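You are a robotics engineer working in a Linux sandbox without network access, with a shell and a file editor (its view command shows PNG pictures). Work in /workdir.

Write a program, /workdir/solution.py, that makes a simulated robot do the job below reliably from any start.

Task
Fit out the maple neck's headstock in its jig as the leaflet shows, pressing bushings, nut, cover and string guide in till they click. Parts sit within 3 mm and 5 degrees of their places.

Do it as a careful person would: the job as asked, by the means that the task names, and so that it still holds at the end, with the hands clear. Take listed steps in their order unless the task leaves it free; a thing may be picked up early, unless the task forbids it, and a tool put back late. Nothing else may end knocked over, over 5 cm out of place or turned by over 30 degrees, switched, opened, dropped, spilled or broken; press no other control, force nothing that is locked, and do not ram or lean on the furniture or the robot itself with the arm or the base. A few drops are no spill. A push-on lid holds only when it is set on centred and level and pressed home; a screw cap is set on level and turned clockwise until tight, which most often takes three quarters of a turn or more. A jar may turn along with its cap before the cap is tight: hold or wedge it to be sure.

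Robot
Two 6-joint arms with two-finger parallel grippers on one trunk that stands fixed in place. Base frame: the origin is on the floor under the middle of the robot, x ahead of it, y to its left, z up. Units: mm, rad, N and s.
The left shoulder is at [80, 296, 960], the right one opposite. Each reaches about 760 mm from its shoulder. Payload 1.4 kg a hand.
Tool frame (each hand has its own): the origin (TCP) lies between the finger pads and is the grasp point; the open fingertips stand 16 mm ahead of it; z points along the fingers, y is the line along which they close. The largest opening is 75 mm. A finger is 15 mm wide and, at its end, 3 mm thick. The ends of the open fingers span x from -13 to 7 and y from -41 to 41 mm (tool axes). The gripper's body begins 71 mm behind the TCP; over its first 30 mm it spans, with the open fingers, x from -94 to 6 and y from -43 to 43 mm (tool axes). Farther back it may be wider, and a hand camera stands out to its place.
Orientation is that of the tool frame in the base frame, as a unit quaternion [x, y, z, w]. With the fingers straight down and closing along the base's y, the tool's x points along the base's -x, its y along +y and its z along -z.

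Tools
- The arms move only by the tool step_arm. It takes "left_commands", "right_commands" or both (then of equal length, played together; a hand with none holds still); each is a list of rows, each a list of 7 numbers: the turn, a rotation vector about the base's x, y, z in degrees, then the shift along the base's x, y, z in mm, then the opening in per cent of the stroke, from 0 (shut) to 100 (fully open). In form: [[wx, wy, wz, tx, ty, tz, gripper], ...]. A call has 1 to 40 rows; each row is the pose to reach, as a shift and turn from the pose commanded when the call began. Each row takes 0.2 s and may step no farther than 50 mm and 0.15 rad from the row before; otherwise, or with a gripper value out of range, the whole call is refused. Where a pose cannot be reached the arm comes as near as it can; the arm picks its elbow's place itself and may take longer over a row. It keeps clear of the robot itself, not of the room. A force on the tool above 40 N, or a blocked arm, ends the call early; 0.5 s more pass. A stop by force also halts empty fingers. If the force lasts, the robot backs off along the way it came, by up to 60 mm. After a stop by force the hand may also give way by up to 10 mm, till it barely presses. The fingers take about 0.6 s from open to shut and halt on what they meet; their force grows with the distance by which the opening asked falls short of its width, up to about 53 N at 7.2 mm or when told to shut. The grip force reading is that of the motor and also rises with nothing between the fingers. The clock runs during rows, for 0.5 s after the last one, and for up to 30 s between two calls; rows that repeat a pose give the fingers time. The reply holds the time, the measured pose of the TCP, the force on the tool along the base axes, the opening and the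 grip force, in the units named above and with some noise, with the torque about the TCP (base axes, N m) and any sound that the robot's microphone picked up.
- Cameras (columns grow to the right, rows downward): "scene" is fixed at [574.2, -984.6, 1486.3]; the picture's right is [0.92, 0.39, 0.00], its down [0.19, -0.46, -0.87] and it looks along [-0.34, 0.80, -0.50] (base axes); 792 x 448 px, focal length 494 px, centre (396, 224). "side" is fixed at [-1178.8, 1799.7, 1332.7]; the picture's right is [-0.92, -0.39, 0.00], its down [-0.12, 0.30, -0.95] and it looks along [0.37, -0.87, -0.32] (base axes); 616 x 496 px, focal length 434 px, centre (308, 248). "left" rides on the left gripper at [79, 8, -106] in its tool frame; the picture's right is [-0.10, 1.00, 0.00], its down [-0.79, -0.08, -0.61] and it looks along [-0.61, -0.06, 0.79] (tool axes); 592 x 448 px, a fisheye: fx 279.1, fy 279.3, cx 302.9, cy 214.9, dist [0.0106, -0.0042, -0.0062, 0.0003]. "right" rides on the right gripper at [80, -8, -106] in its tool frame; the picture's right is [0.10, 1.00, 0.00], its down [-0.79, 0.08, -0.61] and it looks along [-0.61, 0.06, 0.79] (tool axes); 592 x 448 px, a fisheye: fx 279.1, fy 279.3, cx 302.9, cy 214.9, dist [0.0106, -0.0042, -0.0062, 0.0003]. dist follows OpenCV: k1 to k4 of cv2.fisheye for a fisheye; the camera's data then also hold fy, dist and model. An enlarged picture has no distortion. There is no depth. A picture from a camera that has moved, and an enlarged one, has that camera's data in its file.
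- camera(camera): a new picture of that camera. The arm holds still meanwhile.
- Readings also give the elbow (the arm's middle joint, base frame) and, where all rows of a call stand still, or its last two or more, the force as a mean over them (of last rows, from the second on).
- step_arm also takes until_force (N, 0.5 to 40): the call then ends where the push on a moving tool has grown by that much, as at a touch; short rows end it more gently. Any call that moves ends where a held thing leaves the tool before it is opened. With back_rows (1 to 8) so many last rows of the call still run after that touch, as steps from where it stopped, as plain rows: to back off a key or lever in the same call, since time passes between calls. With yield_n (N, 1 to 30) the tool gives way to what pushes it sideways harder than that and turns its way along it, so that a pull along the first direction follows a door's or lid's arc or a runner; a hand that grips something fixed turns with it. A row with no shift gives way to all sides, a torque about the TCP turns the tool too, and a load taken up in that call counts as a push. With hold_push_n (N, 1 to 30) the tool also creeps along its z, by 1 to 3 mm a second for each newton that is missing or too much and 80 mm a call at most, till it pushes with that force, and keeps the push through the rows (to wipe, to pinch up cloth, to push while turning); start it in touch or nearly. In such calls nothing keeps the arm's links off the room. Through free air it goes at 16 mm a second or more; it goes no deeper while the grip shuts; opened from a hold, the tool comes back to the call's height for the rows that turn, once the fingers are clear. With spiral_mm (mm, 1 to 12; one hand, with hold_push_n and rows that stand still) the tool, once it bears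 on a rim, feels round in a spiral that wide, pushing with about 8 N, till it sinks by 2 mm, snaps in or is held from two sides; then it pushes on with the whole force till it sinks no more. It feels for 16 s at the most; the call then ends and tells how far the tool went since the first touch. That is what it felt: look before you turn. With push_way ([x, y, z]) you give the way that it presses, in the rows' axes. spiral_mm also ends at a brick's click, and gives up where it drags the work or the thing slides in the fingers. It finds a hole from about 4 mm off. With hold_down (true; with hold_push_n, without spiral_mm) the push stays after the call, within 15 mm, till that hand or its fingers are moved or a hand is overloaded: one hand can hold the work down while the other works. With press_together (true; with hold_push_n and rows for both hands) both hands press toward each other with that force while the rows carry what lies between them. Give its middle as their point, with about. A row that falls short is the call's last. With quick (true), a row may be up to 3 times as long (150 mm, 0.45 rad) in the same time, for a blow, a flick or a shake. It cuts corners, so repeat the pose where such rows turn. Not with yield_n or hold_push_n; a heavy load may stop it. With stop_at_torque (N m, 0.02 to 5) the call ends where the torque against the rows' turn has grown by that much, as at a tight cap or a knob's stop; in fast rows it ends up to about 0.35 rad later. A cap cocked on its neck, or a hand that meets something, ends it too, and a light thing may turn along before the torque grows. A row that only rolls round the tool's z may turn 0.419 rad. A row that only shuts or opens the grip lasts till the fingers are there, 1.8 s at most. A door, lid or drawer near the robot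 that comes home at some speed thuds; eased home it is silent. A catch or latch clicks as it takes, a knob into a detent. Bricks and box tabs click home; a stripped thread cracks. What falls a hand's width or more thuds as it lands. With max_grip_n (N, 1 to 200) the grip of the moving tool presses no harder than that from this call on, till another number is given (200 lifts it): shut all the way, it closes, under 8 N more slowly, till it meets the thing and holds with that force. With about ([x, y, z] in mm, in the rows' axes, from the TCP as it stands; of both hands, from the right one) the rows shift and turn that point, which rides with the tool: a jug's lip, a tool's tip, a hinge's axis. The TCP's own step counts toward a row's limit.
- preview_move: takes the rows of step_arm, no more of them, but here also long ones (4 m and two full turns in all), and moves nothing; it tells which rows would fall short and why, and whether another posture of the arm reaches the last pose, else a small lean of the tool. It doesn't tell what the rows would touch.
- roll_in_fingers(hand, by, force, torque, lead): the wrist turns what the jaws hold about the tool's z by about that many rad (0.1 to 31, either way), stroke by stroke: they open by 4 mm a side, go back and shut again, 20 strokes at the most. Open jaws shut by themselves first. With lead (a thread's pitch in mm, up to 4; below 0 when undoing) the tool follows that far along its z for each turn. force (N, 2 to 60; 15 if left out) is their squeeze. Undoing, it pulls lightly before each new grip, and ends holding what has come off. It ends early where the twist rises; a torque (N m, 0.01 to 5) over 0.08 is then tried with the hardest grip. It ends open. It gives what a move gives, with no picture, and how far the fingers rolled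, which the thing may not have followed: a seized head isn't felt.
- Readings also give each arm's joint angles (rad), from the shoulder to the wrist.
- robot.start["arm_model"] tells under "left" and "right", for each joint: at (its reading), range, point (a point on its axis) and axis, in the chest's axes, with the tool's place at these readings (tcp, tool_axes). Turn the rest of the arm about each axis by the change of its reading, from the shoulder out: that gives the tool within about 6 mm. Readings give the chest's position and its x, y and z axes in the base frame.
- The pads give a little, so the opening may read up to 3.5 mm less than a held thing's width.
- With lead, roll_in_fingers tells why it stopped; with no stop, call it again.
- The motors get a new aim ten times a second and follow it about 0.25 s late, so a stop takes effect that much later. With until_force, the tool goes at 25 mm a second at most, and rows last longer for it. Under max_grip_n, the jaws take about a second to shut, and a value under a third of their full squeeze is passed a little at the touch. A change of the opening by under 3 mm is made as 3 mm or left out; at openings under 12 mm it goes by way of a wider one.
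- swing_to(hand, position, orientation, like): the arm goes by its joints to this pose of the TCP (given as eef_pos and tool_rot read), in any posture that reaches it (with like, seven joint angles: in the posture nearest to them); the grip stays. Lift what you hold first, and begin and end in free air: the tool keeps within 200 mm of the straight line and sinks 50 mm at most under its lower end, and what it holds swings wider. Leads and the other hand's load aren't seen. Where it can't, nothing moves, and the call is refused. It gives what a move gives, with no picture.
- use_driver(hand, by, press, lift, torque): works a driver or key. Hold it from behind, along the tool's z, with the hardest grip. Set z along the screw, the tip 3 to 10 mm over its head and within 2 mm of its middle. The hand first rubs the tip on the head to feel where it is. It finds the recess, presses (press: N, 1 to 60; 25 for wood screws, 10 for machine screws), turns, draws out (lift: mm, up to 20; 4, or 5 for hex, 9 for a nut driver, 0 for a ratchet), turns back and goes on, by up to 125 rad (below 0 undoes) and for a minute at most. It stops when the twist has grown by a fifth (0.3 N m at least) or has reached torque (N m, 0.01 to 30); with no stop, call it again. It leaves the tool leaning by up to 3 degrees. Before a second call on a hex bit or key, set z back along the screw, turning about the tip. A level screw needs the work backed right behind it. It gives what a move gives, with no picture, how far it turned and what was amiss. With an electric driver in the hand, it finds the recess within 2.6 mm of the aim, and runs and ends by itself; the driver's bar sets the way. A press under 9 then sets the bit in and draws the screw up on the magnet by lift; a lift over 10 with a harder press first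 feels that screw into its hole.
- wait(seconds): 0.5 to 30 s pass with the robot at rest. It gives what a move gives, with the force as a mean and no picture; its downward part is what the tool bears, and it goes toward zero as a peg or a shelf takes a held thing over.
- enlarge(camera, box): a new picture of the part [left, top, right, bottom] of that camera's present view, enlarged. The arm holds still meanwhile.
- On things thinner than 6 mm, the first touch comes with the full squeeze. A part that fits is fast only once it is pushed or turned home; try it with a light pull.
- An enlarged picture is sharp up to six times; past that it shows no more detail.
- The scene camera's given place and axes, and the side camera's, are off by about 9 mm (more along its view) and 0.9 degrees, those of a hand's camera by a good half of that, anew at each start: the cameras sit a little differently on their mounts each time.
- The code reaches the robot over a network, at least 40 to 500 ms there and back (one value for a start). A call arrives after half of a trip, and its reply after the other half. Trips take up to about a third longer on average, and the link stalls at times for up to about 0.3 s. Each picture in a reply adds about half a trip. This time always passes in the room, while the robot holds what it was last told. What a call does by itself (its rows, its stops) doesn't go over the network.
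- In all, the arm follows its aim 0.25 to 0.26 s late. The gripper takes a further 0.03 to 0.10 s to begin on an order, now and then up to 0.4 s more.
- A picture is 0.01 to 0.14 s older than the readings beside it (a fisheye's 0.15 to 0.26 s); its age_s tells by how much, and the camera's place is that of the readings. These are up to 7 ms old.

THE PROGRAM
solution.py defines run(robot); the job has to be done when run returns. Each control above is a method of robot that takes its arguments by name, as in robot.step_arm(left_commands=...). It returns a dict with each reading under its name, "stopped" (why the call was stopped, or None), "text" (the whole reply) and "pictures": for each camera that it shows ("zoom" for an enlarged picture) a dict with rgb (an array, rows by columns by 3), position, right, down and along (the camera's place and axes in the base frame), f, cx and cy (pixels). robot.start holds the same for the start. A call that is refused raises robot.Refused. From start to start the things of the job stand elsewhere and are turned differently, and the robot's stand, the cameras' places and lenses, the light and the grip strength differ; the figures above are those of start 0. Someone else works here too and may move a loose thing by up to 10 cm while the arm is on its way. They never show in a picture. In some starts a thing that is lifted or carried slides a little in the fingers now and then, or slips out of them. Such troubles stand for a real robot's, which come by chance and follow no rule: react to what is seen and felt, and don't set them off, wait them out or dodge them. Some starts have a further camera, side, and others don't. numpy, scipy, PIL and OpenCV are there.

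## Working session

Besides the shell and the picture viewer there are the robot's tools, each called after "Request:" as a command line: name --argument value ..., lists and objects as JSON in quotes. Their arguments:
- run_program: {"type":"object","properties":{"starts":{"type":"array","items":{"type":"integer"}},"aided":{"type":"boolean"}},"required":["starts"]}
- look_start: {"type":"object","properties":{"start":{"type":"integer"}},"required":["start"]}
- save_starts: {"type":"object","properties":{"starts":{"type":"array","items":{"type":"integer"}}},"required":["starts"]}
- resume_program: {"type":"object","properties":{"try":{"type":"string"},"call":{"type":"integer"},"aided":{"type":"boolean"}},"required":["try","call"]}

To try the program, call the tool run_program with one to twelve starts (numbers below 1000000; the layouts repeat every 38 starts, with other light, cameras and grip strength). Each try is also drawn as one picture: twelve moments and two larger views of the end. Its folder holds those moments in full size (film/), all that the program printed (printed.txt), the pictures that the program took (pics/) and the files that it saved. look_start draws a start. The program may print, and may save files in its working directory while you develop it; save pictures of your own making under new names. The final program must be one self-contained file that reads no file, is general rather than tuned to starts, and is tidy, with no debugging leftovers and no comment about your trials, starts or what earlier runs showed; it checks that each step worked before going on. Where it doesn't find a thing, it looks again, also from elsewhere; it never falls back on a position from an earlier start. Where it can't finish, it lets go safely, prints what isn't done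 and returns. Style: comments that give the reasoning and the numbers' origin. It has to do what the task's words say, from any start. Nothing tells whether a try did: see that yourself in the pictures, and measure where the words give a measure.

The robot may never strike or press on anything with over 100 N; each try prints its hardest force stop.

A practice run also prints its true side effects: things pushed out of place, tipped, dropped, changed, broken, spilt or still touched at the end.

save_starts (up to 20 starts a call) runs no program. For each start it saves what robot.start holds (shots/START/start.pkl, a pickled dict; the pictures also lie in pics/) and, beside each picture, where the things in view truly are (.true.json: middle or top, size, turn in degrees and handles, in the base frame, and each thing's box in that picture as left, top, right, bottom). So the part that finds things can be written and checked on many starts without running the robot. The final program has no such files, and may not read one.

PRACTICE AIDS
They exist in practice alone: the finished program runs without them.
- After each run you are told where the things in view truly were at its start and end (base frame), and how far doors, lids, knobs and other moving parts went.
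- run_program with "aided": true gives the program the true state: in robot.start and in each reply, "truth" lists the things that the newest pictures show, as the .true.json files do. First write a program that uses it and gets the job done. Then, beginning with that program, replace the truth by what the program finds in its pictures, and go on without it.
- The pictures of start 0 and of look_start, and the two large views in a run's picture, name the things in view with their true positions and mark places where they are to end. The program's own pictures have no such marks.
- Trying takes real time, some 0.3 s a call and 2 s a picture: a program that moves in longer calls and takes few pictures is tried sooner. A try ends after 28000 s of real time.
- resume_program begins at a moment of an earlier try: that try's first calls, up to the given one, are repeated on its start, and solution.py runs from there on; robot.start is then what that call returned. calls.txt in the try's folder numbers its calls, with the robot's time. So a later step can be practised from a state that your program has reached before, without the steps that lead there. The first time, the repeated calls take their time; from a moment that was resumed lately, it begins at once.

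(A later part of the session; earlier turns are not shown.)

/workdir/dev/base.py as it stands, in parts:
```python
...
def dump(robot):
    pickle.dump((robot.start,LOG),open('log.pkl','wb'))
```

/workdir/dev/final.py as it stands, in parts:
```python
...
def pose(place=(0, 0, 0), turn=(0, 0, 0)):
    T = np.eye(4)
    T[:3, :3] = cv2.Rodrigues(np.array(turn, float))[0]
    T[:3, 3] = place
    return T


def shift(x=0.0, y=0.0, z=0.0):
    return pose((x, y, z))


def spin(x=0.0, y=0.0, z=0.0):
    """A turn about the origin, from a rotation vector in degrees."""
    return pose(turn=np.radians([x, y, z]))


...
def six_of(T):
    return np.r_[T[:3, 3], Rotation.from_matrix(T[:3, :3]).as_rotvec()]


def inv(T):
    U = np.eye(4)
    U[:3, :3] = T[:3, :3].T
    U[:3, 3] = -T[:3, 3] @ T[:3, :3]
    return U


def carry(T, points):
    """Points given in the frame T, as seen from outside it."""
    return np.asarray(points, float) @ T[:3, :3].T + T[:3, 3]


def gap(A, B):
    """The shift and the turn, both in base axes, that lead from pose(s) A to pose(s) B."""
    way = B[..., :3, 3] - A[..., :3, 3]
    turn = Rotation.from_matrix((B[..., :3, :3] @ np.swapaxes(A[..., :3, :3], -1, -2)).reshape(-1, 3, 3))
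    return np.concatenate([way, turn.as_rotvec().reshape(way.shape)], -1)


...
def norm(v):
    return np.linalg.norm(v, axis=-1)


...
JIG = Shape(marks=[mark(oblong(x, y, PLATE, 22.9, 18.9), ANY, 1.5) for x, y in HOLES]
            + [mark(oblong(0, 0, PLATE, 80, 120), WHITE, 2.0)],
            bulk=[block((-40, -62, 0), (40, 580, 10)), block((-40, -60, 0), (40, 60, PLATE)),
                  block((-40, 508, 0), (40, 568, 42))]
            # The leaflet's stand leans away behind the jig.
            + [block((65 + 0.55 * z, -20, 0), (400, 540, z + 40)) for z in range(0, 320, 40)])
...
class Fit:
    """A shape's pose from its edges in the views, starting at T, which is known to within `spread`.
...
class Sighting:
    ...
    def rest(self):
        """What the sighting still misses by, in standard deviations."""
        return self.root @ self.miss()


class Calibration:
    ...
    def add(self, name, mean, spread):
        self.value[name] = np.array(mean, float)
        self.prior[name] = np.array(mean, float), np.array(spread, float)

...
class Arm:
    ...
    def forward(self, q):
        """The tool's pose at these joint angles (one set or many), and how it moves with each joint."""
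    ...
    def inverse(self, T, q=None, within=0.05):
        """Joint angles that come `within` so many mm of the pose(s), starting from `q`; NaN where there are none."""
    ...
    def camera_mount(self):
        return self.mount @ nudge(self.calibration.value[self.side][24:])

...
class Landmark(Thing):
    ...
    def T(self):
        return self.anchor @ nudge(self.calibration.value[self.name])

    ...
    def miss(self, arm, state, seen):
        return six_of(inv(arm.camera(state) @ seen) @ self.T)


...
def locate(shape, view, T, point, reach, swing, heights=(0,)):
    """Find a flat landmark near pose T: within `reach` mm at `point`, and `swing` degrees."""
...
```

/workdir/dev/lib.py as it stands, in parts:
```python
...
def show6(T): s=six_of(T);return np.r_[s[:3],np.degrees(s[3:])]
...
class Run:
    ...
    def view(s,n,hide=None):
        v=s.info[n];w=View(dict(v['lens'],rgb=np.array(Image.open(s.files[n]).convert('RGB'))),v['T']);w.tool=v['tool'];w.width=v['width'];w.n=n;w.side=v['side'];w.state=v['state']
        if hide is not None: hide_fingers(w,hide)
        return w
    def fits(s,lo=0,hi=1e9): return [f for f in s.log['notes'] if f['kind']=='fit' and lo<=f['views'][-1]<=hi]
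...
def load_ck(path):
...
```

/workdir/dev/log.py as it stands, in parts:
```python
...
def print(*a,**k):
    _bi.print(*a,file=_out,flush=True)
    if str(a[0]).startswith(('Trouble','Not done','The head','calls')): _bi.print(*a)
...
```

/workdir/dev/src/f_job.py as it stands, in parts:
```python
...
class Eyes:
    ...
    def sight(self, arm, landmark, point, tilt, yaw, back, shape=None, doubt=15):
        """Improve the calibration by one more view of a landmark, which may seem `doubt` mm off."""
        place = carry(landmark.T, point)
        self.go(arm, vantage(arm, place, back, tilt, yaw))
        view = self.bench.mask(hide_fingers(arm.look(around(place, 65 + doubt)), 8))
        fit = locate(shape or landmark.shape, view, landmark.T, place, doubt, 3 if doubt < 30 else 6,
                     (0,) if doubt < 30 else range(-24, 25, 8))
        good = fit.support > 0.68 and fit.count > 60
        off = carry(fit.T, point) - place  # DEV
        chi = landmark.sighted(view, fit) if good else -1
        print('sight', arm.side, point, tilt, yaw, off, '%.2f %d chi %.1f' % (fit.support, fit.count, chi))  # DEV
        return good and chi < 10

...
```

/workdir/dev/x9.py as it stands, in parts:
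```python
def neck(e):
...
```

```bash
cd /workdir; sed -n 175,350p dev/src/d_arm.py
```

```text
    def room(self, T):
        """How far (rad) the joints would stay from their stops at the pose(s); below 0 if out of reach."""
        q = np.nan_to_num(self.angles(T), nan=9.0)
        q = q - self.slip(q, 0)
        # More things count as stops. With the elbow under 0.5 rad the hand lies several mm off its reading.
        # With the wrist within 175 mm of the arm's base, the camera may meet that base; short of x = 145, the trunk.
        wrist = norm((T @ (0, 0, -115, 1))[..., :2] - self.pivots[0, :2])
        return np.min([*np.moveaxis(np.minimum(q - self.limits[:, 0], self.limits[:, 1] - q), -1, 0),
                       q[..., 2] - 0.5, (wrist - 175) / 100, ((T @ self.mount)[..., 0, 3] - 145) / 100], 0)

    # ---- moving

    def call(self, control, **arguments):
        try:
            reply = getattr(self.robot, control)(**arguments)
        except self.robot.Refused as refusal:
            raise Failure(f'{control} was refused: {refusal}') from None
        self.clicked |= any(sound in str(reply.get('heard')) for sound in ('snap', 'click'))
        return reply

    def take(self, reply):
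        read = pose(reply[self.side + '_eef_pos'], Rotation.from_quat(reply[self.side + '_tool_rot']).as_rotvec())
        coarse = np.array(reply[self.side + '_joint angles'])[self.JOINTS]
        fine = self.inverse(read, coarse)  # the pose is read finer than the angles are
        self.q = coarse if np.isnan(fine[0]) else fine
        self.width = reply[self.side + '_width']

    def swing(self, q):
        """Go to joint readings `q` by the robot's own planner. The commanded pose is known afterward."""
        T = self.forward(q)[0]
        self.take(self.call('swing_to', hand=self.side, position=T[:3, 3].tolist(), like=np.insert(q, 2, 0).tolist(),
                            orientation=Rotation.from_matrix(T[:3, :3]).as_quat().tolist()))
        self.aim, self.q_aim, self.meant = T, q, q

    def aims(self, path, force=(0, 0, 0), point=(0, 0, 0)):
        """The joint aims that make the arm run through true joint angles `path` in spite of its friction.

        On top of that it bears its load, and pushes with `force` (N) at `point` (tool frame).
        """
        path, far = np.array(path), self.joints()
        senses = []
        for q in path:
            back = (q - far) * self.sense < -0.0015
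            self.sense = np.where(back | (self.sense == 0), np.sign(q - far), self.sense)
            far = np.where((q - far) * self.sense > 0, q, far)
            senses.append(self.sense)
        T, jacobian = self.forward(path)
        force = np.broadcast_to(force, (len(path), 3))
        self.force, force = force[-1], force + (0, 0, self.load)
        wrench = np.c_[force, np.cross(T[:, :3, :3] @ point, force)]
        bend = (wrench[:, None] @ jacobian)[:, 0] / 1000 / self.STIFFNESS
        readings = path - self.slip(path, np.array(senses))
        self.meant, aims = readings[-1], readings + self.FRICTION * senses - self.DROOP + bend
        return list(np.clip(aims, *(self.limits + (0.01, -0.01)).T))

    def through(self, poses):
        """True joint angles for a list of poses, or for the nearest ones where these are just out of reach."""
        path = self.angles(np.array(poses), within=15)
        # With the elbow under 0.4 rad the readings are centimetres off. An arm that has got there may still withdraw.
        if np.isnan(path).any() or path[-1, 2] < min(0.4, self.joints()[2] - 0.06):
            raise Failure(f'the {self.side} arm cannot reach {poses[-1][:3, 3].round()}')
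        return list(path)

    def line(self, start, goal, step):
        return self.through(between(start, goal, step))

    def way_to(self, goal, height):
        """True joint angles that rise to `height`, cross over and come down to the goal."""
        here = self.tool()
        above = [raised(T, max(0, height - T[2, 3])) for T in (here, goal)]
        up, down = self.line(here, above[0], 15), self.line(above[1], goal, 15)
        over = self.through(above[1:])[0]
        across = np.linspace(up[-1], over - (0.015, 0, 0, 0, 0, 0), 60)  # the base always comes from one side
        way = gap(*(self.forward(q)[0] for q in (across[:-1], across[1:])))
        count = int(max(norm(way[:, :3]).sum() / 35, norm(way[:, 3:]).sum() / 0.12)) + 2
        across = np.linspace(across[0], across[-1], count)
        T, jacobian = self.forward(across)
        # Joints that move evenly let the hand sink midway. The shoulder makes up for it.
        across[:, 1] += (np.linspace(T[0, 2, 3], T[-1, 2, 3], count) - T[:, 2, 3]) / jacobian[:, 2, 1]
        return [*up, *across, across[-1], over, *down]  # the corners come twice, as the arm would cut them

    def rows(self, aims):
        """Rows for step_arm that command these joint aims, and the poses they stand for."""
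        poses = self.forward(np.array(aims))[0]
        way = gap(self.aim, poses)
        opening = np.full(len(way), np.clip(self.opening / 0.75, 0, 100))
        return np.c_[np.degrees(way[:, 3:]), way[:, :3], opening].tolist(), poses

    def astray(self):
        """Whether the hand is far from where it should be. Under a heavy push the robot may drop a command."""
        return norm((self.forward(self.meant)[0] - self.forward(self.q)[0])[:3, 3]) > 60

    def run(self, aims):
        run_arms({self: aims})

    def move(self, goal, step=20.0):
        aims = self.aims(self.line(self.tool(), goal, step))
        self.run(aims + aims[-1:] * 3)

    def travel(self, goal, height):
        aims = self.aims(self.way_to(goal, height))
        self.run(aims + aims[-1:] * 3)

    def land(self, goal, point, within, rise=6.0):
        """Come down on a pose till `point` (tool frame) stops about `within` mm (level, upright) of its place.

        The joints stick and slip, so small corrections don't work: each landing is off by about
        1 mm at random, and the remedy is another landing. The hand rocks by 2 degrees on the
        way, so that every joint moves and takes up its play.
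        """
        place, bias = carry(goal, point), np.zeros(3)
        rocks = np.array([shift(*place + (0, 0, rise)) @ pose(turn=turn) @ shift(*-place) @ goal
                          for turn in itertools.product((-0.03, 0, 0.03), repeat=3)])
        travel = np.nan_to_num(self.angles(goal) - self.angles(rocks))
        rock = rocks[np.minimum(travel[:, 0], np.abs(travel).min(1)).argmax()]  # the base comes from its usual side
        for count in range(1, 15):
            above = shift(*bias) @ rock
            aims = self.aims(self.line(self.tool(), above, 12) + self.through([above])
                             + self.line(above, shift(*bias) @ goal, 4))
            self.run(aims + aims[-1:])
            miss = place - carry(self.tool(), point)
            print('   land', count, miss, bias) if count == 14 else None  # DEV
            if np.all((norm(miss[:2]), abs(miss[2])) < np.multiply(within, 0.9 + 0.1 * count)):
                print('   land', count, miss, bias)  # DEV
                return
            bias = np.clip(bias + miss / min(count + 0.5, 4), -3.5, 3.5)
        raise Failure(f'the {self.side} hand is kept from its place')

    def push(self, goal, force, point, rows=4):
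        """Move toward a pose while the force (N) at `point` (tool frame) changes to `force`, and keep it."""
        forces = np.linspace(self.force, force, rows + 1)[1:]
        aims = self.aims(self.through(between(self.tool(), goal, count=rows)), forces, point)
        self.run(aims + aims[-1:])

    def ease(self):
        """Take the push off, down to what the joints' friction holds. Done fast, that would drag the hand up."""
        self.force = np.zeros(3)
        rest = np.clip(self.q_aim - self.q, -0.4 * self.FRICTION, 0.4 * self.FRICTION)
        self.run(list(np.linspace(self.q_aim, self.q + rest, 11)[1:]))

    def grip(self, opening):
        self.opening = opening
        self.run([self.q_aim])

    # ---- looking

    def look(self, points=None):
        """A picture: the camera's whole view, or the part that holds `points`, enlarged."""
        T = self.camera()
        if points is None:
            picture = self.call('camera', camera=self.side)['pictures'][self.side]
        else:
            pixels = to_pixels(self.lens, carry(inv(T), points))
            size = self.lens['rgb'].shape[1::-1]
            half = np.clip(np.ptp(pixels, axis=0).max() / 2, 40, 170)
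            middle = np.clip((pixels.min(0) + pixels.max(0)) / 2, half, np.array(size) - half)
            box = np.r_[middle - half, middle + half].tolist()
            picture = self.call('enlarge', camera=self.side, box=box)['pictures']['zoom']
        view = View(picture, T)
        view.arm, view.state, view.tool, view.width = self, self.state(), self.tool(), self.width
        return view

    def mount_miss(self, seen):
        return six_of(self.camera_mount() @ seen)

    def sight_fingers(self):
        """Learn where the camera sits from the fingertips, which must stand against a light ground."""
        shape = fingers(round(self.width, 1))
        view = self.look(carry(self.tool(), [(0, side * (self.width / 2 + 12), 0) for side in (-1, 1)]))
        view.T = self.camera_mount()
        fit = Fit(shape, [view], np.eye(4), (3, 3, 3, 0.02, 0.02, 0.02), 3.0)
        if fit.support > 0.6:
            covariance = np.linalg.inv(fit.info + np.eye(6) * 1e-3) + np.diag([0.1] * 3 + [0.005] * 3) ** 2
            self.calibration.observe([self.side], functools.partial(self.mount_miss, inv(view.T) @ fit.T), covariance)
        return fit
```

```bash
cd /workdir; cat > dev/t_q.py <<'E'
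exec(open('/workdir/dev/q.py').read())
np.set_printoptions(precision=3,linewidth=220)
for d in ('058_start21','056_start165'):
    r=Run('runs/'+d);j=load_ck(r.dir+'/ck_1.pkl');a=j.right
    print(d,'home',a.home,'\n',a.pivots.round(1).tolist(),a.axes.round(3).tolist())
    for n in list(r.info)[:14]:
        rep=r.log['calls'][n-2][2]
        if 'right_joint angles' not in rep: continue
        c=np.array(rep['right_joint angles'])[a.JOINTS];q=r.info[n]['state'][0]
        read=pose(rep['right_eef_pos'], Rotation.from_quat(rep['right_tool_rot']).as_rotvec())
        print(n,c,q-c,gap(a.forward(c)[0],read))
E
python3 dev/t_q.py
```

```text
058_start21 home [0.47  0.152 1.699 1.315 1.561 0.468] 
 [[60.2, -300.0, 919.1], [78.0, -290.9, 960.0], [113.6, -272.8, 1221.0], [338.2, -158.6, 1210.9], [371.8, -141.6, 1136.0], [335.7, -159.6, 1101.7]] [[0.0, 0.0, 1.0], [-0.453, 0.891, 0.0], [-0.453, 0.891, 0.0], [-0.453, 0.891, 0.0], [-0.891, -0.453, 0.024], [-0.026, -0.002, -1.0]]
4 [ 0.271 -0.115  2.021  1.042  1.618  0.265] [-0.001 -0.     0.     0.001 -0.     0.001] [-0.156 -0.1   -0.036  0.     0.001 -0.001]
6 [ 0.358 -0.023  2.155  0.935  1.602  0.354] [ 0.001  0.002  0.001  0.001  0.002 -0.   ] [-0.613 -0.292 -0.596 -0.003  0.003  0.001]
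8 [0.55  0.105 2.293 0.693 1.981 1.218] [ 0.001 -0.001  0.     0.001 -0.    -0.001] [-0.243  0.046  0.093 -0.     0.001  0.001]
10 [ 0.438  0.447  1.897  0.904  1.557 -0.469] [ 0.    -0.002  0.003 -0.001 -0.001  0.001] [-0.542 -0.09  -0.113  0.001  0.    -0.001]
12 [0.661 0.119 2.414 0.293 1.871 0.557] [ 0.002 -0.    -0.     0.     0.     0.003] [-0.268  0.526  0.063  0.001 -0.    -0.   ]
14 [ 0.586  0.323  2.04   0.705  1.37  -0.834] [ 0.001 -0.001  0.     0.    -0.     0.001] [-0.13   0.226  0.244  0.001 -0.    -0.   ]
16 [0.298 0.218 2.15  0.885 1.733 1.66 ] [ 0.001  0.     0.001 -0.001 -0.001 -0.002] [-0.273  0.349 -0.269  0.001  0.     0.003]
18 [1.011 0.778 1.23  1.293 1.988 1.684] [-0.001  0.001  0.     0.    -0.002 -0.   ] [ 0.045 -0.231 -0.257  0.     0.002 -0.001]
20 [0.182 0.646 1.042 1.374 1.588 0.14 ] [-0.     0.001 -0.001  0.001 -0.     0.001] [-0.155 -0.011 -0.05   0.     0.001 -0.001]
22 [0.105 0.843 0.895 1.323 1.576 0.059] [-0.001 -0.    -0.     0.001 -0.001  0.001] [-0.208 -0.379  0.276  0.001  0.001 -0.002]
24 [0.25  0.635 1.592 0.614 2.042 0.817] [ 0.     0.     0.001 -0.     0.001  0.001] [-0.052 -0.028 -0.115 -0.001 -0.001 -0.001]
26 [ 0.016  0.641  1.581  0.595  1.237 -0.653] [-0.001  0.001 -0.002  0.002  0.     0.001] [ 0.008 -0.474 -0.234  0.     0.002 -0.002]
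28 [0.113 0.689 1.6   0.433 1.62  0.07 ] [ 0.002 -0.     0.003 -0.002  0.    -0.001] [-0.713  0.626 -0.685 -0.001  0.001  0.002]
30 [0.094 1.086 0.754 1.229 1.576 0.063] [ 0.    -0.002  0.002 -0.002  0.001 -0.001] [ 0.072 -0.089  0.279 -0.    -0.001  0.001]
056_start165 home [0.489 0.193 1.463 1.473 1.56  0.488] 
 [[60.0, -300.1, 919.2], [77.6, -290.7, 960.1], [122.3, -266.9, 1219.2], [342.3, -149.8, 1258.2], [378.0, -130.8, 1184.7], [343.4, -148.8, 1148.9]] [[0.0, 0.0, 1.0], [-0.47, 0.883, 0.0], [-0.47, 0.883, 0.0], [-0.47, 0.883, 0.0], [-0.883, -0.47, -0.013], [0.006, 0.015, -1.0]]
4 [ 0.271 -0.108  2.026  1.037  1.62   0.274] [ 0.001 -0.002  0.001 -0.    -0.     0.001] [-0.232  0.267  0.226  0.001 -0.001 -0.   ]
6 [0.073 0.398 1.641 1.007 1.576 0.066] [ 0.    -0.001 -0.    -0.001 -0.     0.001] [ 0.387  0.28   0.245  0.001 -0.002 -0.001]
8 [0.159 0.209 2.124 0.489 1.881 0.815] [0.    0.001 0.    0.    0.001 0.001] [-0.218 -0.247 -0.344 -0.001  0.001 -0.002]
10 [ 0.166  0.614  1.59   0.937  1.553 -0.733] [-0.     0.    -0.    -0.001  0.001  0.001] [ 0.225 -0.222 -0.065 -0.001 -0.001 -0.001]
12 [0.25  0.213 2.292 0.129 1.689 0.202] [ 0.     0.001 -0.001 -0.     0.001 -0.001] [ 0.206 -0.042 -0.177 -0.001  0.     0.001]
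14 [ 0.255  0.457  1.826  0.749  1.319 -1.15 ] [-0.001  0.001 -0.     0.    -0.001 -0.   ] [-0.058 -0.298 -0.274  0.     0.001 -0.001]
16 [-0.01   0.436  1.815  0.831  1.733  1.375] [-0.    -0.001  0.004 -0.004  0.001  0.   ] [-0.268 -0.204 -0.41  -0.001 -0.001 -0.   ]
18 [0.747 0.651 1.442 0.984 1.984 1.421] [ 0.001  0.    -0.002  0.002  0.    -0.001] [-0.117  0.31   0.376 -0.     0.     0.001]
20 [-0.002  0.895  0.637  1.346  1.559 -0.023] [ 0.001  0.002 -0.004  0.002 -0.002 -0.001] [ 0.06   0.474 -0.169  0.001  0.001  0.002]
22 [-0.005  0.824  0.953  0.997  1.566 -0.019] [-0.001  0.    -0.001  0.    -0.002 -0.   ] [ 0.147 -0.259  0.122  0.002 -0.    -0.   ]
24 [0.115 0.871 1.196 0.62  1.993 0.698] [-0.    -0.001  0.001 -0.002  0.     0.001] [ 0.159 -0.172  0.304  0.001 -0.002 -0.001]
26 [-0.093  0.958  0.991  0.798  1.196 -0.738] [ 0.001  0.     0.     0.    -0.001  0.   ] [-0.04   0.451 -0.074  0.001  0.     0.001]
28 [-0.003  0.951  1.103  0.546  1.564 -0.017] [-0.001  0.     0.     0.001 -0.001 -0.001] [-0.299 -0.436 -0.299  0.001  0.001  0.001]
30 [-0.005  1.004  0.927  0.766  1.567 -0.026] [-0.    -0.001  0.001 -0.001  0.001  0.001] [ 0.113 -0.355  0.176 -0.001 -0.001 -0.001]
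```

```bash
cd /workdir; cat > dev/t_q2.py <<'E'
exec(open('/workdir/dev/q.py').read())
np.set_printoptions(precision=1,linewidth=220)
for d in sys.argv[1:]:
    r=Run('runs/'+d);j=load_ck(r.dir+'/ck_2.pkl') if os.path.exists(r.dir+'/ck_2.pkl') else load_ck(r.dir+'/ck_1.pkl');a=j.right
    H=None
    for c in r.log['calls']:
        t=[x for x in (c[2].get('truth') or []) if 'machine' in x['name'] and abs(x['middle'][2]-777)<1.5]
        if len(t)==6: H=np.array([x['middle'] for x in t]);break
    c=H.mean(0);far=H[H[:,0]>c[0]];far=far[np.argsort(far[:,1])];yaw=np.arctan2(-(far[-1,0]-far[0,0]),far[-1,1]-far[0,1])
    J=shift(c[0],c[1],740)@spin(z=np.degrees(yaw));G=J@inv(j.bench.jig.T)
    print(d,'jig true',c,np.degrees(yaw),'mine',show6(j.bench.jig.T))
    for s in j.calibration.sightings:
        if s.names[0]!='right' or len(s.names)<2: continue
        arm,state,seen=s.miss.args;L=s.miss.func.__self__
        Tt=G@L.T@inv(seen)@inv(a.camera_mount())
        q=a.inverse(Tt,state[0]);Tr=a.forward(state[0])[0]
        print('neck' if L is j.bench.neck else 'jig ',np.round(state[0],2).tolist(),(q-state[0])*1000,'cart',six_of(inv(Tr)@Tt)*np.repeat([1,1000],3),'chi %.1f'%norm(s.rest()))
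E
python3 dev/t_q2.py 058_start21 056_start165 056_start170
```

```text
Traceback (most recent call last):
  File "/workdir/dev/t_q2.py", line 7, in <module>
    t=[x for x in (c[2].get('truth') or []) if 'machine' in x['name'] and abs(x['middle'][2]-777)<1.5]
                                                                              ~^^^^^^^^^^
KeyError: 'middle'
```

```bash
cd /workdir; python3 - <<'E'
exec(open('/workdir/dev/q.py').read())
r=Run('runs/058_start21');print(r.log['calls'][221][2].get('truth')[:3])
E
```

```text
[{'name': 'fretted maple neck', 'centre': [315.0, 38.0, 753.0], 'size': [646.0, 72.0, 27.0], 'yaw': -91.0, 'tilt': 0, 'foot_top_z': [740.0, 767.0]}, {'name': 'gold machine head', 'centre': [491.0, -215.0, 777.0], 'size': [18.0, 48.0, 40.0], 'yaw': 90.0, 'tilt': 0, 'foot_top_z': [757.0, 797.0]}, {'name': 'gold machine head', 'centre': [559.0, -291.0, 777.0], 'size': [18.0, 48.0, 40.0], 'yaw': -90.0, 'tilt': 0, 'foot_top_z': [757.0, 797.0]}]
```

```bash
cd /workdir; sed -i "s/'middle'/'centre'/g" dev/t_q2.py; python3 dev/t_q2.py 058_start21 056_start165 056_start170
```

```text
058_start21 jig true [ 525.  -252.8  777. ] -0.0 mine [ 544.2 -233.8  739.8   -0.    -0.1    2.8]
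neck [0.36, -0.02, 2.16, 0.94, 1.6, 0.35] [ 33.2 -93.3  74.5 -81.5  19.2  85. ] cart [  0.4   8.3  -1.6 -25.3 -99.6  56.2] chi 1.4
neck [0.55, 0.1, 2.29, 0.69, 1.98, 1.22] [ 48.6 -77.   69.4 -70.8  16.9 104.8] cart [  6.2   8.2  -7.8 -83.5 -39.   92.3] chi 0.9
neck [0.44, 0.45, 1.9, 0.9, 1.56, -0.47] [  27.7  -82.9  108.1 -133.4   14.6   79.1] cart [ -5.2   7.1   2.1  59.5 -91.6  50.6] chi 2.3
neck [0.66, 0.12, 2.41, 0.29, 1.87, 0.56] [ 55.3 -70.6  63.3 -72.7  34.9 102.8] cart [ -0.3  13.4  -9.4 -40.2 -84.5  78.5] chi 1.0
neck [0.59, 0.32, 2.04, 0.71, 1.37, -0.83] [  43.   -76.5   91.8 -125.8   28.9   94.3] cart [-10.3   5.9  -0.1  87.6 -54.6  31.8] chi 2.2
neck [0.3, 0.22, 2.15, 0.88, 1.73, 1.66] [  26.2  -87.7   91.6 -102.    11.    79.4] cart [   4.6    3.1   -3.1 -101.9    0.3   69.9] chi 1.2
neck [1.01, 0.78, 1.23, 1.29, 1.99, 1.68] [ 42.6 -35.3  63.3 -97.1   8.1 104.1] cart [ 16.4  12.3  -6.7 -81.4  -0.   93.6] chi 2.1
jig  [0.1, 0.84, 0.89, 1.32, 1.58, 0.06] [   0.9 -147.   248.8 -201.5   13.7   51.5] cart [   2.8    0.2   -0.3    5.  -100.5   51.7] chi 7.9
jig  [0.25, 0.64, 1.59, 0.61, 2.04, 0.82] [   9.7  -85.8  129.1 -133.8   14.6   58. ] cart [ -1.9   1.4  -8.5 -55.8 -64.4  91.6] chi 1.6
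jig  [0.01, 0.64, 1.58, 0.6, 1.24, -0.65] [  -4.1  -93.7  143.2 -151.    14.2   47.6] cart [  0.1   0.4  -8.7  69.9 -69.5  18.7] chi 1.3
jig  [0.11, 0.69, 1.6, 0.43, 1.62, 0.07] [   1.   -87.3  137.3 -147.7   11.    50.5] cart [ -2.6   0.5  -9.4   1.3 -98.1  55. ] chi 1.5
jig  [0.09, 1.08, 0.76, 1.23, 1.58, 0.06] [  -0.  -175.5  324.6 -248.1   15.    52.3] cart [  4.7  -0.5  -0.4   6.2 -99.9  53.6] chi 14.2
056_start165 jig true [ 620.3 -278.3  777.2] -0.0 mine [ 621.7 -288.4  739.7   -0.    -0.1    1.3]
neck [0.07, 0.4, 1.64, 1.01, 1.58, 0.07] [65.3 -5.1  8.6  3.1 17.  98.3] cart [ 5.1 23.7 -0.2 11.4  4.5 33.2] chi 1.1
neck [0.16, 0.21, 2.12, 0.49, 1.88, 0.82] [ 76.4   6.5  -9.3  32.5  29.8 108. ] cart [17.1 14.9 -7.2  8.2 -2.2 29.4] chi 1.7
neck [0.17, 0.61, 1.59, 0.94, 1.55, -0.73] [58.3 -0.3  0.8 -0.8  7.  90.6] cart [-14.4  18.7   0.3   5.    4.9  32.3] chi 3.0
neck [0.25, 0.21, 2.29, 0.13, 1.69, 0.2] [ 79.9  11.7 -16.1  21.1  49.1 103.7] cart [ 4.3 23.7 -1.9 12.1  3.5 31.9] chi 1.2
neck [0.25, 0.46, 1.83, 0.75, 1.32, -1.15] [ 66.5   4.7  -5.8 -11.7  24.1 101.8] cart [-19.6   9.4   5.8   4.5  16.2  34.5] chi 1.7
neck [-0.01, 0.43, 1.82, 0.83, 1.73, 1.38] [ 67.   -6.9  12.1  12.3   8.9 101.8] cart [23.5  0.7 -3.5  6.8 -4.5 33. ] chi 0.8
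neck [0.75, 0.65, 1.44, 0.99, 1.98, 1.42] [  45.2   75.1 -117.    78.    18.6   85.7] cart [ 14.8  16.1  -4.2  16.1 -14.9  29.7] chi 2.0
jig  [-0.01, 0.82, 0.95, 1.0, 1.56, -0.02] [ 48.2 -17.5  37.2  -9.8  24.   79.4] cart [ 5.8 24.  -0.1  7.1  9.6 34.3] chi 0.9
jig  [0.11, 0.87, 1.2, 0.62, 1.99, 0.7] [48.   6.  -9.8 33.8 27.1 79.9] cart [15.8 15.2 -9.4 10.8  2.  27.9] chi 0.8
jig  [-0.09, 0.96, 0.99, 0.8, 1.2, -0.74] [ 45.4 -31.8  65.9 -42.3  27.   80.1] cart [-8.1 21.7  7.   2.6 11.6 38. ] chi 0.8
jig  [-0.0, 0.95, 1.1, 0.55, 1.56, -0.02] [ 45.7 -12.7  27.5  -4.4  30.5  73.6] cart [ 5.4 23.9 -1.3  7.4  9.9 34.3] chi 1.2
jig  [-0.01, 1.0, 0.93, 0.76, 1.57, -0.03] [ 44.6 -16.2  35.4  -8.8  24.8  74.1] cart [ 5.5 23.8 -0.8  6.  10.  33.7] chi 0.9
056_start170 jig true [ 575.  -302.8  777. ] -0.0 mine [ 589.6 -287.6  739.8   -0.    -0.1    1.8]
neck [0.05, 0.21, 1.89, 0.95, 1.57, 0.04] [ 15.7 -63.5  68.1 -72.6  34.4  15.9] cart [  0.1  -0.4  -0.9  28.9 -69.9   1.7] chi 1.7
neck [0.15, 0.23, 2.19, 0.49, 1.88, 0.8] [ 21.3 -60.3  65.2 -69.1  34.8  22. ] cart [ -1.    1.   -5.2 -28.9 -67.6  22.8] chi 1.1
neck [0.13, 0.58, 1.69, 0.94, 1.53, -0.76] [  16.   -62.6   90.5 -102.1   33.    18.5] cart [ -0.7   0.2  -0.4  74.9 -31.1   1. ] chi 2.5
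neck [0.23, 0.18, 2.36, 0.16, 1.66, 0.19] [ 26.5 -59.2  62.4 -69.4  41.8  24.7] cart [ -2.3   2.5  -6.5  15.  -73.    8.3] chi 1.3
neck [0.24, 0.42, 1.91, 0.79, 1.3, -1.16] [ 25.6 -59.6  77.5 -92.3  43.7  28.9] cart [ -2.1   0.6  -1.4  77.   11.2 -14.3] chi 2.6
neck [-0.03, 0.4, 1.89, 0.87, 1.71, 1.36] [ 11.4 -61.8  78.4 -85.4  30.8  13.2] cart [ -1.5  -0.3  -1.1 -61.9 -44.2  12.6] chi 1.5
neck [0.76, 0.6, 1.54, 1.02, 1.96, 1.43] [ 38.2 -27.8  45.7 -60.4  41.5  47.6] cart [  6.8   6.7  -4.  -49.2 -46.9  29.6] chi 2.4
jig  [-0.01, 0.87, 0.89, 1.2, 1.53, -0.02] [   7.6  -96.8  166.9 -135.4   29.9    7.1] cart [  0.9  -1.   -1.8  29.1 -64.7  -1.8] chi 2.8
jig  [0.11, 0.73, 1.43, 0.59, 1.97, 0.7] [  13.   -63.1  102.  -101.2   31.7   13.6] cart [ -1.8  -0.1  -7.1 -20.3 -64.1  27.7] chi 1.0
jig  [-0.11, 0.81, 1.27, 0.75, 1.17, -0.75] [   5.3  -71.   119.6 -113.9   31.3    8.4] cart [  0.6  -0.2  -4.6  61.5 -23.2 -20.8] chi 0.7
jig  [-0.01, 0.82, 1.35, 0.51, 1.53, -0.02] [   9.   -65.7  112.1 -110.9   30.     9. ] cart [ -1.3   0.2  -6.3  26.6 -63.9  -0.3] chi 1.4
jig  [-0.02, 0.97, 0.98, 0.91, 1.54, -0.03] [   8.1  -89.2  158.7 -133.6   30.4   10.4] cart [  0.6  -0.3  -3.9  29.4 -63.2   1.4] chi 1.6
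```

```bash
cd /workdir; cat > dev/t_q3.py <<'E'
# dataset: true tool poses of the right arm from good jig/neck views
exec(open('/workdir/dev/q.py').read())
D={}
for d in sorted(glob.glob('runs/05[1368]_*')):
    r=Run(d);j=load_ck(d+'/ck_1.pkl');a=j.right
    H=None
    for c in r.log['calls'][:260]:
        t=np.array([x['centre'] for x in (c[2].get('truth') or []) if 'machine' in x['name'] and abs(x['centre'][2]-777)<1.5])
        if len(t)==6 and np.ptp(t[:,0])<75 and np.ptp(t[:,1])<82: H=t
    if H is None: print('no',d);continue
    c=H.mean(0)
    J=shift(c[0],c[1],740);G=J@inv(j.bench.jig.T)
    S=[]
    for s in j.calibration.sightings:
        if len(s.names)<2: S.append(dict(kind='fingers',side=s.names[0],seen=s.miss.args[0],root=s.root));continue
        arm,state,seen=s.miss.args;L=s.miss.func.__self__
        S.append(dict(kind='neck' if L is j.bench.neck else 'jig' if L is j.bench.jig else 'rack' if L is j.bench.rack else 'old%d'%L.name,side=arm.side,state=state,seen=seen,root=s.root))
    # later jig views
    X=[];seen=set();end=[int(l.split()[-1]) for l in open(d+'/dev.txt') if l.startswith('== checkpoint 2')]
    first=[int(l.split()[-1]) for l in open(d+'/dev.txt') if l.startswith('== checkpoint 1')][0]
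    for f in r.fits(first,end[0] if end else 225):
        n=f['views'][0]
        if f['shape']!='JIG' or n in seen or r.info[n]['side']!='right': continue
        seen.add(n);T=f['T']
        if f['support']<0.85:
            w=locate(JIG,r.view(n,8),f['T0'],carry(f['T0'],(0,0,22)),12,0)
            w=Fit(JIG,[r.view(n,8)],w.T,(2,2,.5,.003,.003,.005),1.0)
            if w.support<0.65: continue
            T=w.T
        X.append(dict(state=r.info[n]['state'],seen=inv(r.info[n]['T'])@T))
    D[d[5:]]=dict(J=J,S=S,X=X,H=H)
    print(d,c[:2],show6(j.bench.jig.T),len(S),len(X))
pickle.dump(D,open('dev/calset.pkl','wb'))
E
python3 dev/t_q3.py
```

```text
runs/051_start47 [ 475.17 -253.  ] [ 478.63 -251.78  739.66   -0.01   -0.06    0.85] 25 14
runs/051_start76 [ 625. -153.] [ 613.07 -144.06  739.91   -0.01   -0.05    0.94] 25 14
runs/051_start77 [ 575. -303.] [ 564.81 -301.19  739.74   -0.01   -0.05    0.31] 25 13
runs/051_start79 [ 625. -253.] [ 615.45 -250.22  739.66   -0.02   -0.06    0.37] 25 14
runs/051_start81 [ 525. -253.] [ 528.46 -243.11  739.8    -0.01   -0.07    1.13] 25 14
runs/051_start82 [ 625. -203.] [ 621.17 -205.24  739.58   -0.01   -0.08    0.03] 25 14
runs/051_start83 [ 575. -253.] [ 584.11 -249.31  739.8    -0.01   -0.07    0.79] 25 14
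runs/051_start85 [ 475. -253.] [ 478.02 -252.34  739.6    -0.01   -0.07    0.75] 25 14
runs/051_start87 [ 525. -353.] [ 533.33 -352.9   739.7    -0.01   -0.07    0.61] 25 14
runs/051_start88 [ 525. -253.] [ 515.6  -249.43  739.65   -0.     -0.07    0.6 ] 25 14
runs/051_start92 [ 525. -303.] [ 527.26 -291.01  739.65   -0.02   -0.07    1.6 ] 25 14
no runs/051_start94
runs/053_start152 [ 625.   -152.83] [ 613.12 -143.68  739.78   -0.02   -0.04    0.95] 25 14
runs/053_start153 [ 575. -303.] [ 565.45 -301.37  739.79   -0.02   -0.08    0.38] 25 13
runs/053_start154 [ 625.  -252.5] [ 630.78 -236.7   739.75   -0.01   -0.06    1.84] 25 14
runs/053_start155 [ 625. -253.] [ 615.58 -249.88  739.77   -0.01   -0.07    0.42] 25 14
runs/053_start156 [ 575. -203.] [ 571.28 -218.33  739.69   -0.01   -0.07   -1.36] 25 14
runs/053_start157 [ 525.33 -253.  ] [ 528.38 -243.24  739.76   -0.01   -0.06    1.09] 25 14
runs/053_start158 [ 625. -203.] [ 620.86 -204.91  739.78   -0.01   -0.07    0.01] 25 14
runs/053_start159 [ 575. -253.] [ 583.68 -249.09  739.76   -0.01   -0.05    0.76] 25 14
runs/053_start160 [ 475. -303.] [ 460.51 -304.83  739.7    -0.01   -0.07   -0.09] 25 14
runs/053_start161 [ 475. -253.] [ 478.26 -252.88  739.69   -0.01   -0.07    0.72] 25 15
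runs/053_start162 [ 575.   -202.67] [ 567.36 -199.84  739.72   -0.02   -0.07    0.22] 25 15
runs/053_start163 [ 525. -353.] [ 532.9  -354.42  739.65   -0.01   -0.09    0.52] 25 12
runs/056_start164 [ 525. -253.] [ 515.6  -248.98  739.72   -0.01   -0.06    0.61] 25 14
runs/056_start165 [ 625.   -302.67] [ 621.7  -288.36  739.71   -0.01   -0.05    1.25] 25 14
runs/056_start166 [ 625. -253.] [ 615.58 -267.51  739.74   -0.01   -0.08   -1.02] 25 14
runs/056_start167 [ 525. -253.] [ 531.33 -249.85  739.77   -0.     -0.07    0.87] 25 14
runs/056_start168 [ 525. -303.] [ 527.   -291.71  739.57   -0.02   -0.07    1.5 ] 25 12
runs/056_start169 [ 625. -303.] [ 618.03 -301.61  739.74   -0.01   -0.07    0.11] 25 14
runs/056_start170 [ 575. -303.] [ 589.61 -287.6   739.82   -0.02   -0.06    1.75] 25 14
runs/056_start171 [ 525. -303.] [ 527.83 -291.73  739.68   -0.01   -0.06    1.45] 25 14
runs/056_start190 [ 624.33 -152.83] [ 612.68 -142.39  739.72   -0.01   -0.03    1.01] 25 14
runs/056_start191 [ 575. -303.] [ 564.64 -301.49  739.77   -0.01   -0.06    0.28] 25 12
runs/056_start192 [ 625.   -252.83] [ 630.25 -237.11  739.75   -0.02   -0.07    1.8 ] 25 15
runs/056_start193 [ 625. -252.] [ 615.92 -249.29  739.79   -0.02   -0.06    0.46] 25 14
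runs/058_start21 [ 525. -253.] [ 544.19 -233.85  739.75   -0.01   -0.06    2.77] 25 18
runs/058_start59 [ 525. -253.] [ 544.79 -233.79  739.57   -0.01   -0.08    2.82] 25 14
```

```bash
cd /workdir; cat > dev/t_q4.py <<'E'
exec(open('/workdir/dev/q.py').read())
np.set_printoptions(precision=1,linewidth=220)
D=pickle.load(open('dev/calset.pkl','rb'))
for d in sys.argv[1:]:
    j=load_ck('runs/'+d+'/ck_1.pkl');a=j.right;J=D[d]['J'].copy();J[:2,3]=np.round((J[:2,3]-(25,-3))/50)*50+(25,-3)
    G=J@inv(j.bench.jig.T)
    print(d,J[:2,3])
    for s in D[d]['S']+[dict(x,kind='jig',side='right') for x in D[d]['X'][::2]]:
        if s['side']!='right' or s['kind'] not in('jig','neck'): continue
        Tt=(J if s['kind']=='jig' else G@j.bench.neck.T)@inv(s['seen'])@inv(a.camera_mount())
        q=s['state'][0];Tr,Jac=a.forward(q);e=gap(Tr,Tt)
        b=spin(z=-np.degrees(q[0]))[:3,:3]
        print(s['kind'].ljust(4),' '.join('%5.2f'%x for x in q),'pos',b@e[:3],'rot',b@e[3:]*1000)
E
python3 dev/t_q4.py 058_start21 056_start165 056_start190 053_start160
```

```text
058_start21 [ 525. -253.]
neck  0.36 -0.02  2.16  0.94  1.60  0.35 pos [2.3 7.8 1.6] rot [  -7.  -104.   -53.4]
neck  0.55  0.10  2.29  0.69  1.98  1.22 pos [ 5.3 10.9  4. ] rot [  -5.3 -121.   -48.4]
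neck  0.44  0.45  1.90  0.90  1.56 -0.47 pos [ 1.2  8.5 -2.1] rot [ -17.2 -107.8  -50.6]
neck  0.66  0.12  2.41  0.29  1.87  0.56 pos [ 5.2 13.3  7.7] rot [   4.5 -112.   -48.5]
neck  0.59  0.32  2.04  0.71  1.37 -0.83 pos [ 2.3 11.2  2.6] rot [-14.7 -93.2 -52.7]
neck  0.30  0.22  2.15  0.88  1.73  1.66 pos [3.7 4.6 1.9] rot [ -14.4 -111.5  -51.4]
neck  1.01  0.78  1.23  1.29  1.99  1.68 pos [13.8 16.3 -2.1] rot [ -17.5 -111.8  -50.8]
jig   0.10  0.84  0.89  1.32  1.58  0.06 pos [-2.8  0.2  0.1] rot [  -6.9 -100.3  -52. ]
jig   0.25  0.64  1.59  0.61  2.04  0.82 pos [-0.2  3.3  8.1] rot [   4.3 -117.1  -43.7]
jig   0.01  0.64  1.58  0.60  1.24 -0.65 pos [-2.9 -2.8  7.7] rot [  3.1 -86.1 -51.3]
jig   0.11  0.69  1.60  0.43  1.62  0.07 pos [-1.5  0.7  9.6] rot [  12.9 -100.4  -49.1]
jig   0.09  1.08  0.76  1.23  1.58  0.06 pos [-4.7 -0.4  0.1] rot [ -8.4 -99.7 -53.8]
jig   0.17  1.05  0.92  1.01  1.53 -0.14 pos [-3.4  2.   2.4] rot [ -5.4 -96.8 -50.6]
jig   0.10  1.01  0.99  0.98  1.52 -0.21 pos [-2.9 -0.6  2.9] rot [ -3.3 -97.6 -52.5]
jig   0.09  0.97  0.97  1.03  1.50 -0.23 pos [-3.9  1.5  3.2] rot [ -1.3 -94.9 -47.5]
jig   0.02  0.96  0.96  1.05  1.49 -0.30 pos [-4.  -1.4  2.8] rot [  0.2 -94.1 -49.3]
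jig   0.02  0.98  0.93  1.09  1.44 -0.50 pos [-4.1 -2.7  2.5] rot [ -5.6 -92.8 -52.1]
jig   0.18  0.93  1.03  1.11  1.54 -0.13 pos [-2.8  4.6  0.4] rot [ -4.8 -97.7 -47. ]
jig   0.10  0.95  1.12  1.03  1.57  0.06 pos [-2.2 -0.1  0.1] rot [ -8.2 -98.8 -51.7]
jig   0.05  0.91  1.18  1.11  1.39 -1.31 pos [-3.3 -2.9  1.6] rot [-13.6 -93.6 -49.5]
jig   0.07  1.02  0.84  1.27  1.69  0.76 pos [-2.8 -0.7 -0.2] rot [  -8.2 -107.9  -50.5]
056_start165 [ 625. -303.]
neck  0.07  0.40  1.64  1.01  1.58  0.07 pos [-0.7 -1.  -0.3] rot [ -7.8   5.1 -34.1]
neck  0.16  0.21  2.12  0.49  1.88  0.82 pos [-0.1 -1.3 -0.4] rot [  2.3  -4.8 -30.1]
neck  0.17  0.61  1.59  0.94  1.55 -0.73 pos [-1.2 -1.6  0.1] rot [ -7.    0.8 -32.3]
neck  0.25  0.21  2.29  0.13  1.69  0.20 pos [-0.7 -0.9 -0.6] rot [  6.    2.  -33.7]
neck  0.25  0.46  1.83  0.75  1.32 -1.15 pos [-2.2 -2.6 -0.2] rot [-12.9  11.  -34.4]
neck -0.01  0.43  1.82  0.83  1.73  1.38 pos [ 1.  -1.2 -0.5] rot [ -3.6   0.3 -33.8]
neck  0.75  0.65  1.44  0.99  1.98  1.42 pos [ 0.5 -3.9 -2.1] rot [-15.    0.6 -33.7]
jig  -0.01  0.82  0.95  1.00  1.56 -0.02 pos [-1.1 -0.8 -2. ] rot [  5.5   9.7 -34.5]
jig   0.11  0.87  1.20  0.62  1.99  0.70 pos [-0.1 -1.3 -1.3] rot [  6.5  -3.7 -29.1]
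jig  -0.09  0.96  0.99  0.80  1.20 -0.74 pos [-1.6 -1.5 -2. ] rot [  3.7  20.3 -34.1]
jig  -0.00  0.95  1.10  0.55  1.56 -0.02 pos [-1.  -0.9 -1.7] rot [ 11.1  10.1 -33.2]
jig  -0.01  1.00  0.93  0.76  1.57 -0.03 pos [-1.1 -0.9 -1.9] rot [  8.9   9.9 -33.1]
jig   0.04  1.09  0.88  0.65  1.45 -0.22 pos [-1.4 -1.3 -2.3] rot [  7.9  14.7 -33.8]
jig   0.02  1.09  0.88  0.67  1.71  0.22 pos [-0.9 -0.5 -2. ] rot [  9.2   4.2 -32.4]
jig  -0.05  1.07  0.91  0.64  1.67  0.15 pos [-0.8 -0.4 -2. ] rot [ 11.8   7.5 -31.7]
jig   0.07  1.05  0.91  0.82  1.59  0.04 pos [-1.  -1.1 -1.5] rot [  6.1   8.7 -33.2]
jig  -0.01  1.06  0.89  0.83  1.57 -0.03 pos [-1.3 -0.8 -1.3] rot [  5.7   8.7 -33.7]
jig  -0.12  1.08  0.86  0.92  1.22 -0.90 pos [-2.  -1.3 -1.8] rot [ -0.3  19.8 -34.1]
jig   0.06  1.09  0.72  0.99  1.87  0.70 pos [-0.1 -0.9 -1.6] rot [  6.5  -1.3 -32.3]
056_start190 [ 625. -153.]
neck  0.52  0.58  1.36  1.12  1.61  0.52 pos [-2.  -6.2 -2.2] rot [ -3.7  42.4 -27.1]
neck  0.68  0.48  1.75  0.77  2.00  1.36 pos [-3.2 -7.5 -4.5] rot [  0.6  36.8 -23.7]
neck  0.59  0.80  1.27  1.03  1.56 -0.30 pos [-3.7 -7.2 -1.6] rot [ -3.6  37.6 -28.6]
neck  0.76  0.47  1.90  0.34  1.92  0.67 pos [-3.7 -7.9 -6.2] rot [  4.9  40.2 -23.7]
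neck  0.70  0.67  1.48  0.75  1.39 -0.70 pos [-5.6 -8.  -4.6] rot [ -4.8  50.1 -28.7]
neck  0.50  0.54  1.66  0.95  1.73  1.89 pos [-1.6 -6.9 -3.6] rot [ -3.6  37.  -26.8]
neck  1.00  1.00  0.82  0.98  1.88  0.75 pos [-6.7 -9.3 -7.7] rot [  4.7  42.5 -25.6]
jig   0.30  0.93  0.77  1.06  1.67  0.26 pos [-2.1 -5.1 -5.5] rot [  6.   42.8 -28. ]
jig   0.40  1.10  0.73  0.95  2.10  1.00 pos [-2.  -6.1 -6.3] rot [  5.8  33.6 -20.4]
jig   0.20  0.92  1.06  0.65  1.33 -0.46 pos [-2.6 -4.2 -8.4] rot [  9.5  53.5 -26.3]
jig   0.28  1.03  0.94  0.61  1.71  0.23 pos [-1.8 -4.7 -7.1] rot [ 13.6  44.1 -22.4]
jig   0.28  1.10  0.73  0.84  1.68  0.24 pos [-2.6 -4.9 -6.6] rot [  7.2  44.2 -24.3]
jig   0.29  1.09  0.90  0.52  1.43 -0.22 pos [-2.5 -5.3 -8.4] rot [  9.   52.8 -24.7]
jig   0.26  1.02  1.04  0.43  1.56 -0.03 pos [-1.7 -4.5 -8.4] rot [ 11.7  49.  -25.1]
jig   0.19  1.09  0.87  0.62  1.53 -0.09 pos [-2.1 -4.2 -7.3] rot [ 10.4  46.6 -25.9]
jig   0.34  1.07  0.87  0.72  1.60  0.05 pos [-3.  -4.8 -6.5] rot [  9.9  46.9 -23.4]
jig   0.34  1.03  0.94  0.76  1.96  0.77 pos [-1.4 -5.4 -6.2] rot [  7.8  36.7 -22.5]
jig   0.24  1.00  1.02  0.69  1.78  0.44 pos [-1.5 -3.6 -5.4] rot [  9.1  42.3 -24.2]
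jig   0.36  1.08  0.76  0.91  1.97  0.80 pos [-2.3 -5.4 -6.2] rot [  7.5  36.8 -21.9]
053_start160 [ 475. -303.]
neck  0.09 -0.14  2.23  0.94  1.58  0.08 pos [-0.7  0.6 -2.6] rot [11.3 55.4 13.5]
neck  0.34 -0.12  2.53  0.68  2.02  1.57 pos [-2.6 -2.2 -3.9] rot [13.  63.5 10.5]
neck  0.28  0.11  2.35  0.63  1.59 -0.60 pos [-0.9 -3.  -1.5] rot [14.1 51.6 11.5]
neck  0.67 -0.03  2.54  0.56  2.11  1.54 pos [-4.5 -8.  -4.7] rot [ 7.4 71.6 10.2]
neck  0.45 -0.09  2.47  0.52  1.36 -0.91 pos [-1.2 -5.2 -5.5] rot [-2.2 49.1 13. ]
neck  0.00 -0.12  2.49  0.67  1.76  1.43 pos [-2.1  3.5 -4. ] rot [15.4 56.  13.5]
neck  0.95  0.31  1.93  0.87  1.84  1.68 pos [ -6.4 -12.5  -6.2] rot [ 3.4 73.9  9.8]
jig  -0.00  0.56  1.36  1.08  1.59  0.03 pos [-1.2 -0.8 -1.9] rot [14.6 53.8 15.5]
jig   0.17  0.30  2.10  0.25  2.04  0.80 pos [-2.1 -3.1 -8.6] rot [ 2.7 71.5 18.5]
jig  -0.13  0.36  1.99  0.37  1.21 -0.73 pos [-0.6  1.3 -5.8] rot [ 5.  46.2 12.6]
jig  -0.00  0.39  2.07  0.11  1.59  0.03 pos [-1.  -1.1 -7.3] rot [ 1.1 57.5 19.9]
jig  -0.00  0.65  1.53  0.74  1.59  0.02 pos [-1.7 -1.3 -2.8] rot [10.7 56.7 15.3]
jig   0.08  0.80  1.36  0.84  1.60  0.10 pos [-1.7 -2.8 -1.3] rot [14.1 55.4 16.3]
jig  -0.00  0.80  1.36  0.84  1.59  0.02 pos [-1.5 -1.7 -1.2] rot [13.2 56.1 15.8]
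jig  -0.08  0.81  1.35  0.84  1.58 -0.06 pos [-1.9  0.1 -1.3] rot [15.4 55.9 15.9]
jig   0.08  0.65  1.63  0.73  1.61  0.36 pos [-1.6 -2.1 -1.3] rot [11.2 54.5 16.7]
jig  -0.02  0.65  1.63  0.73  1.61  0.26 pos [-1.8 -0.1 -0.9] rot [13.4 54.3 14.2]
jig  -0.13  0.66  1.62  0.73  1.62  0.41 pos [-2.2  1.7 -1.1] rot [16.1 57.3 14.7]
jig  -0.03  0.60  1.54  0.79  1.69  0.68 pos [-2.4 -0.1 -3.8] rot [12.  60.9 16.9]
```

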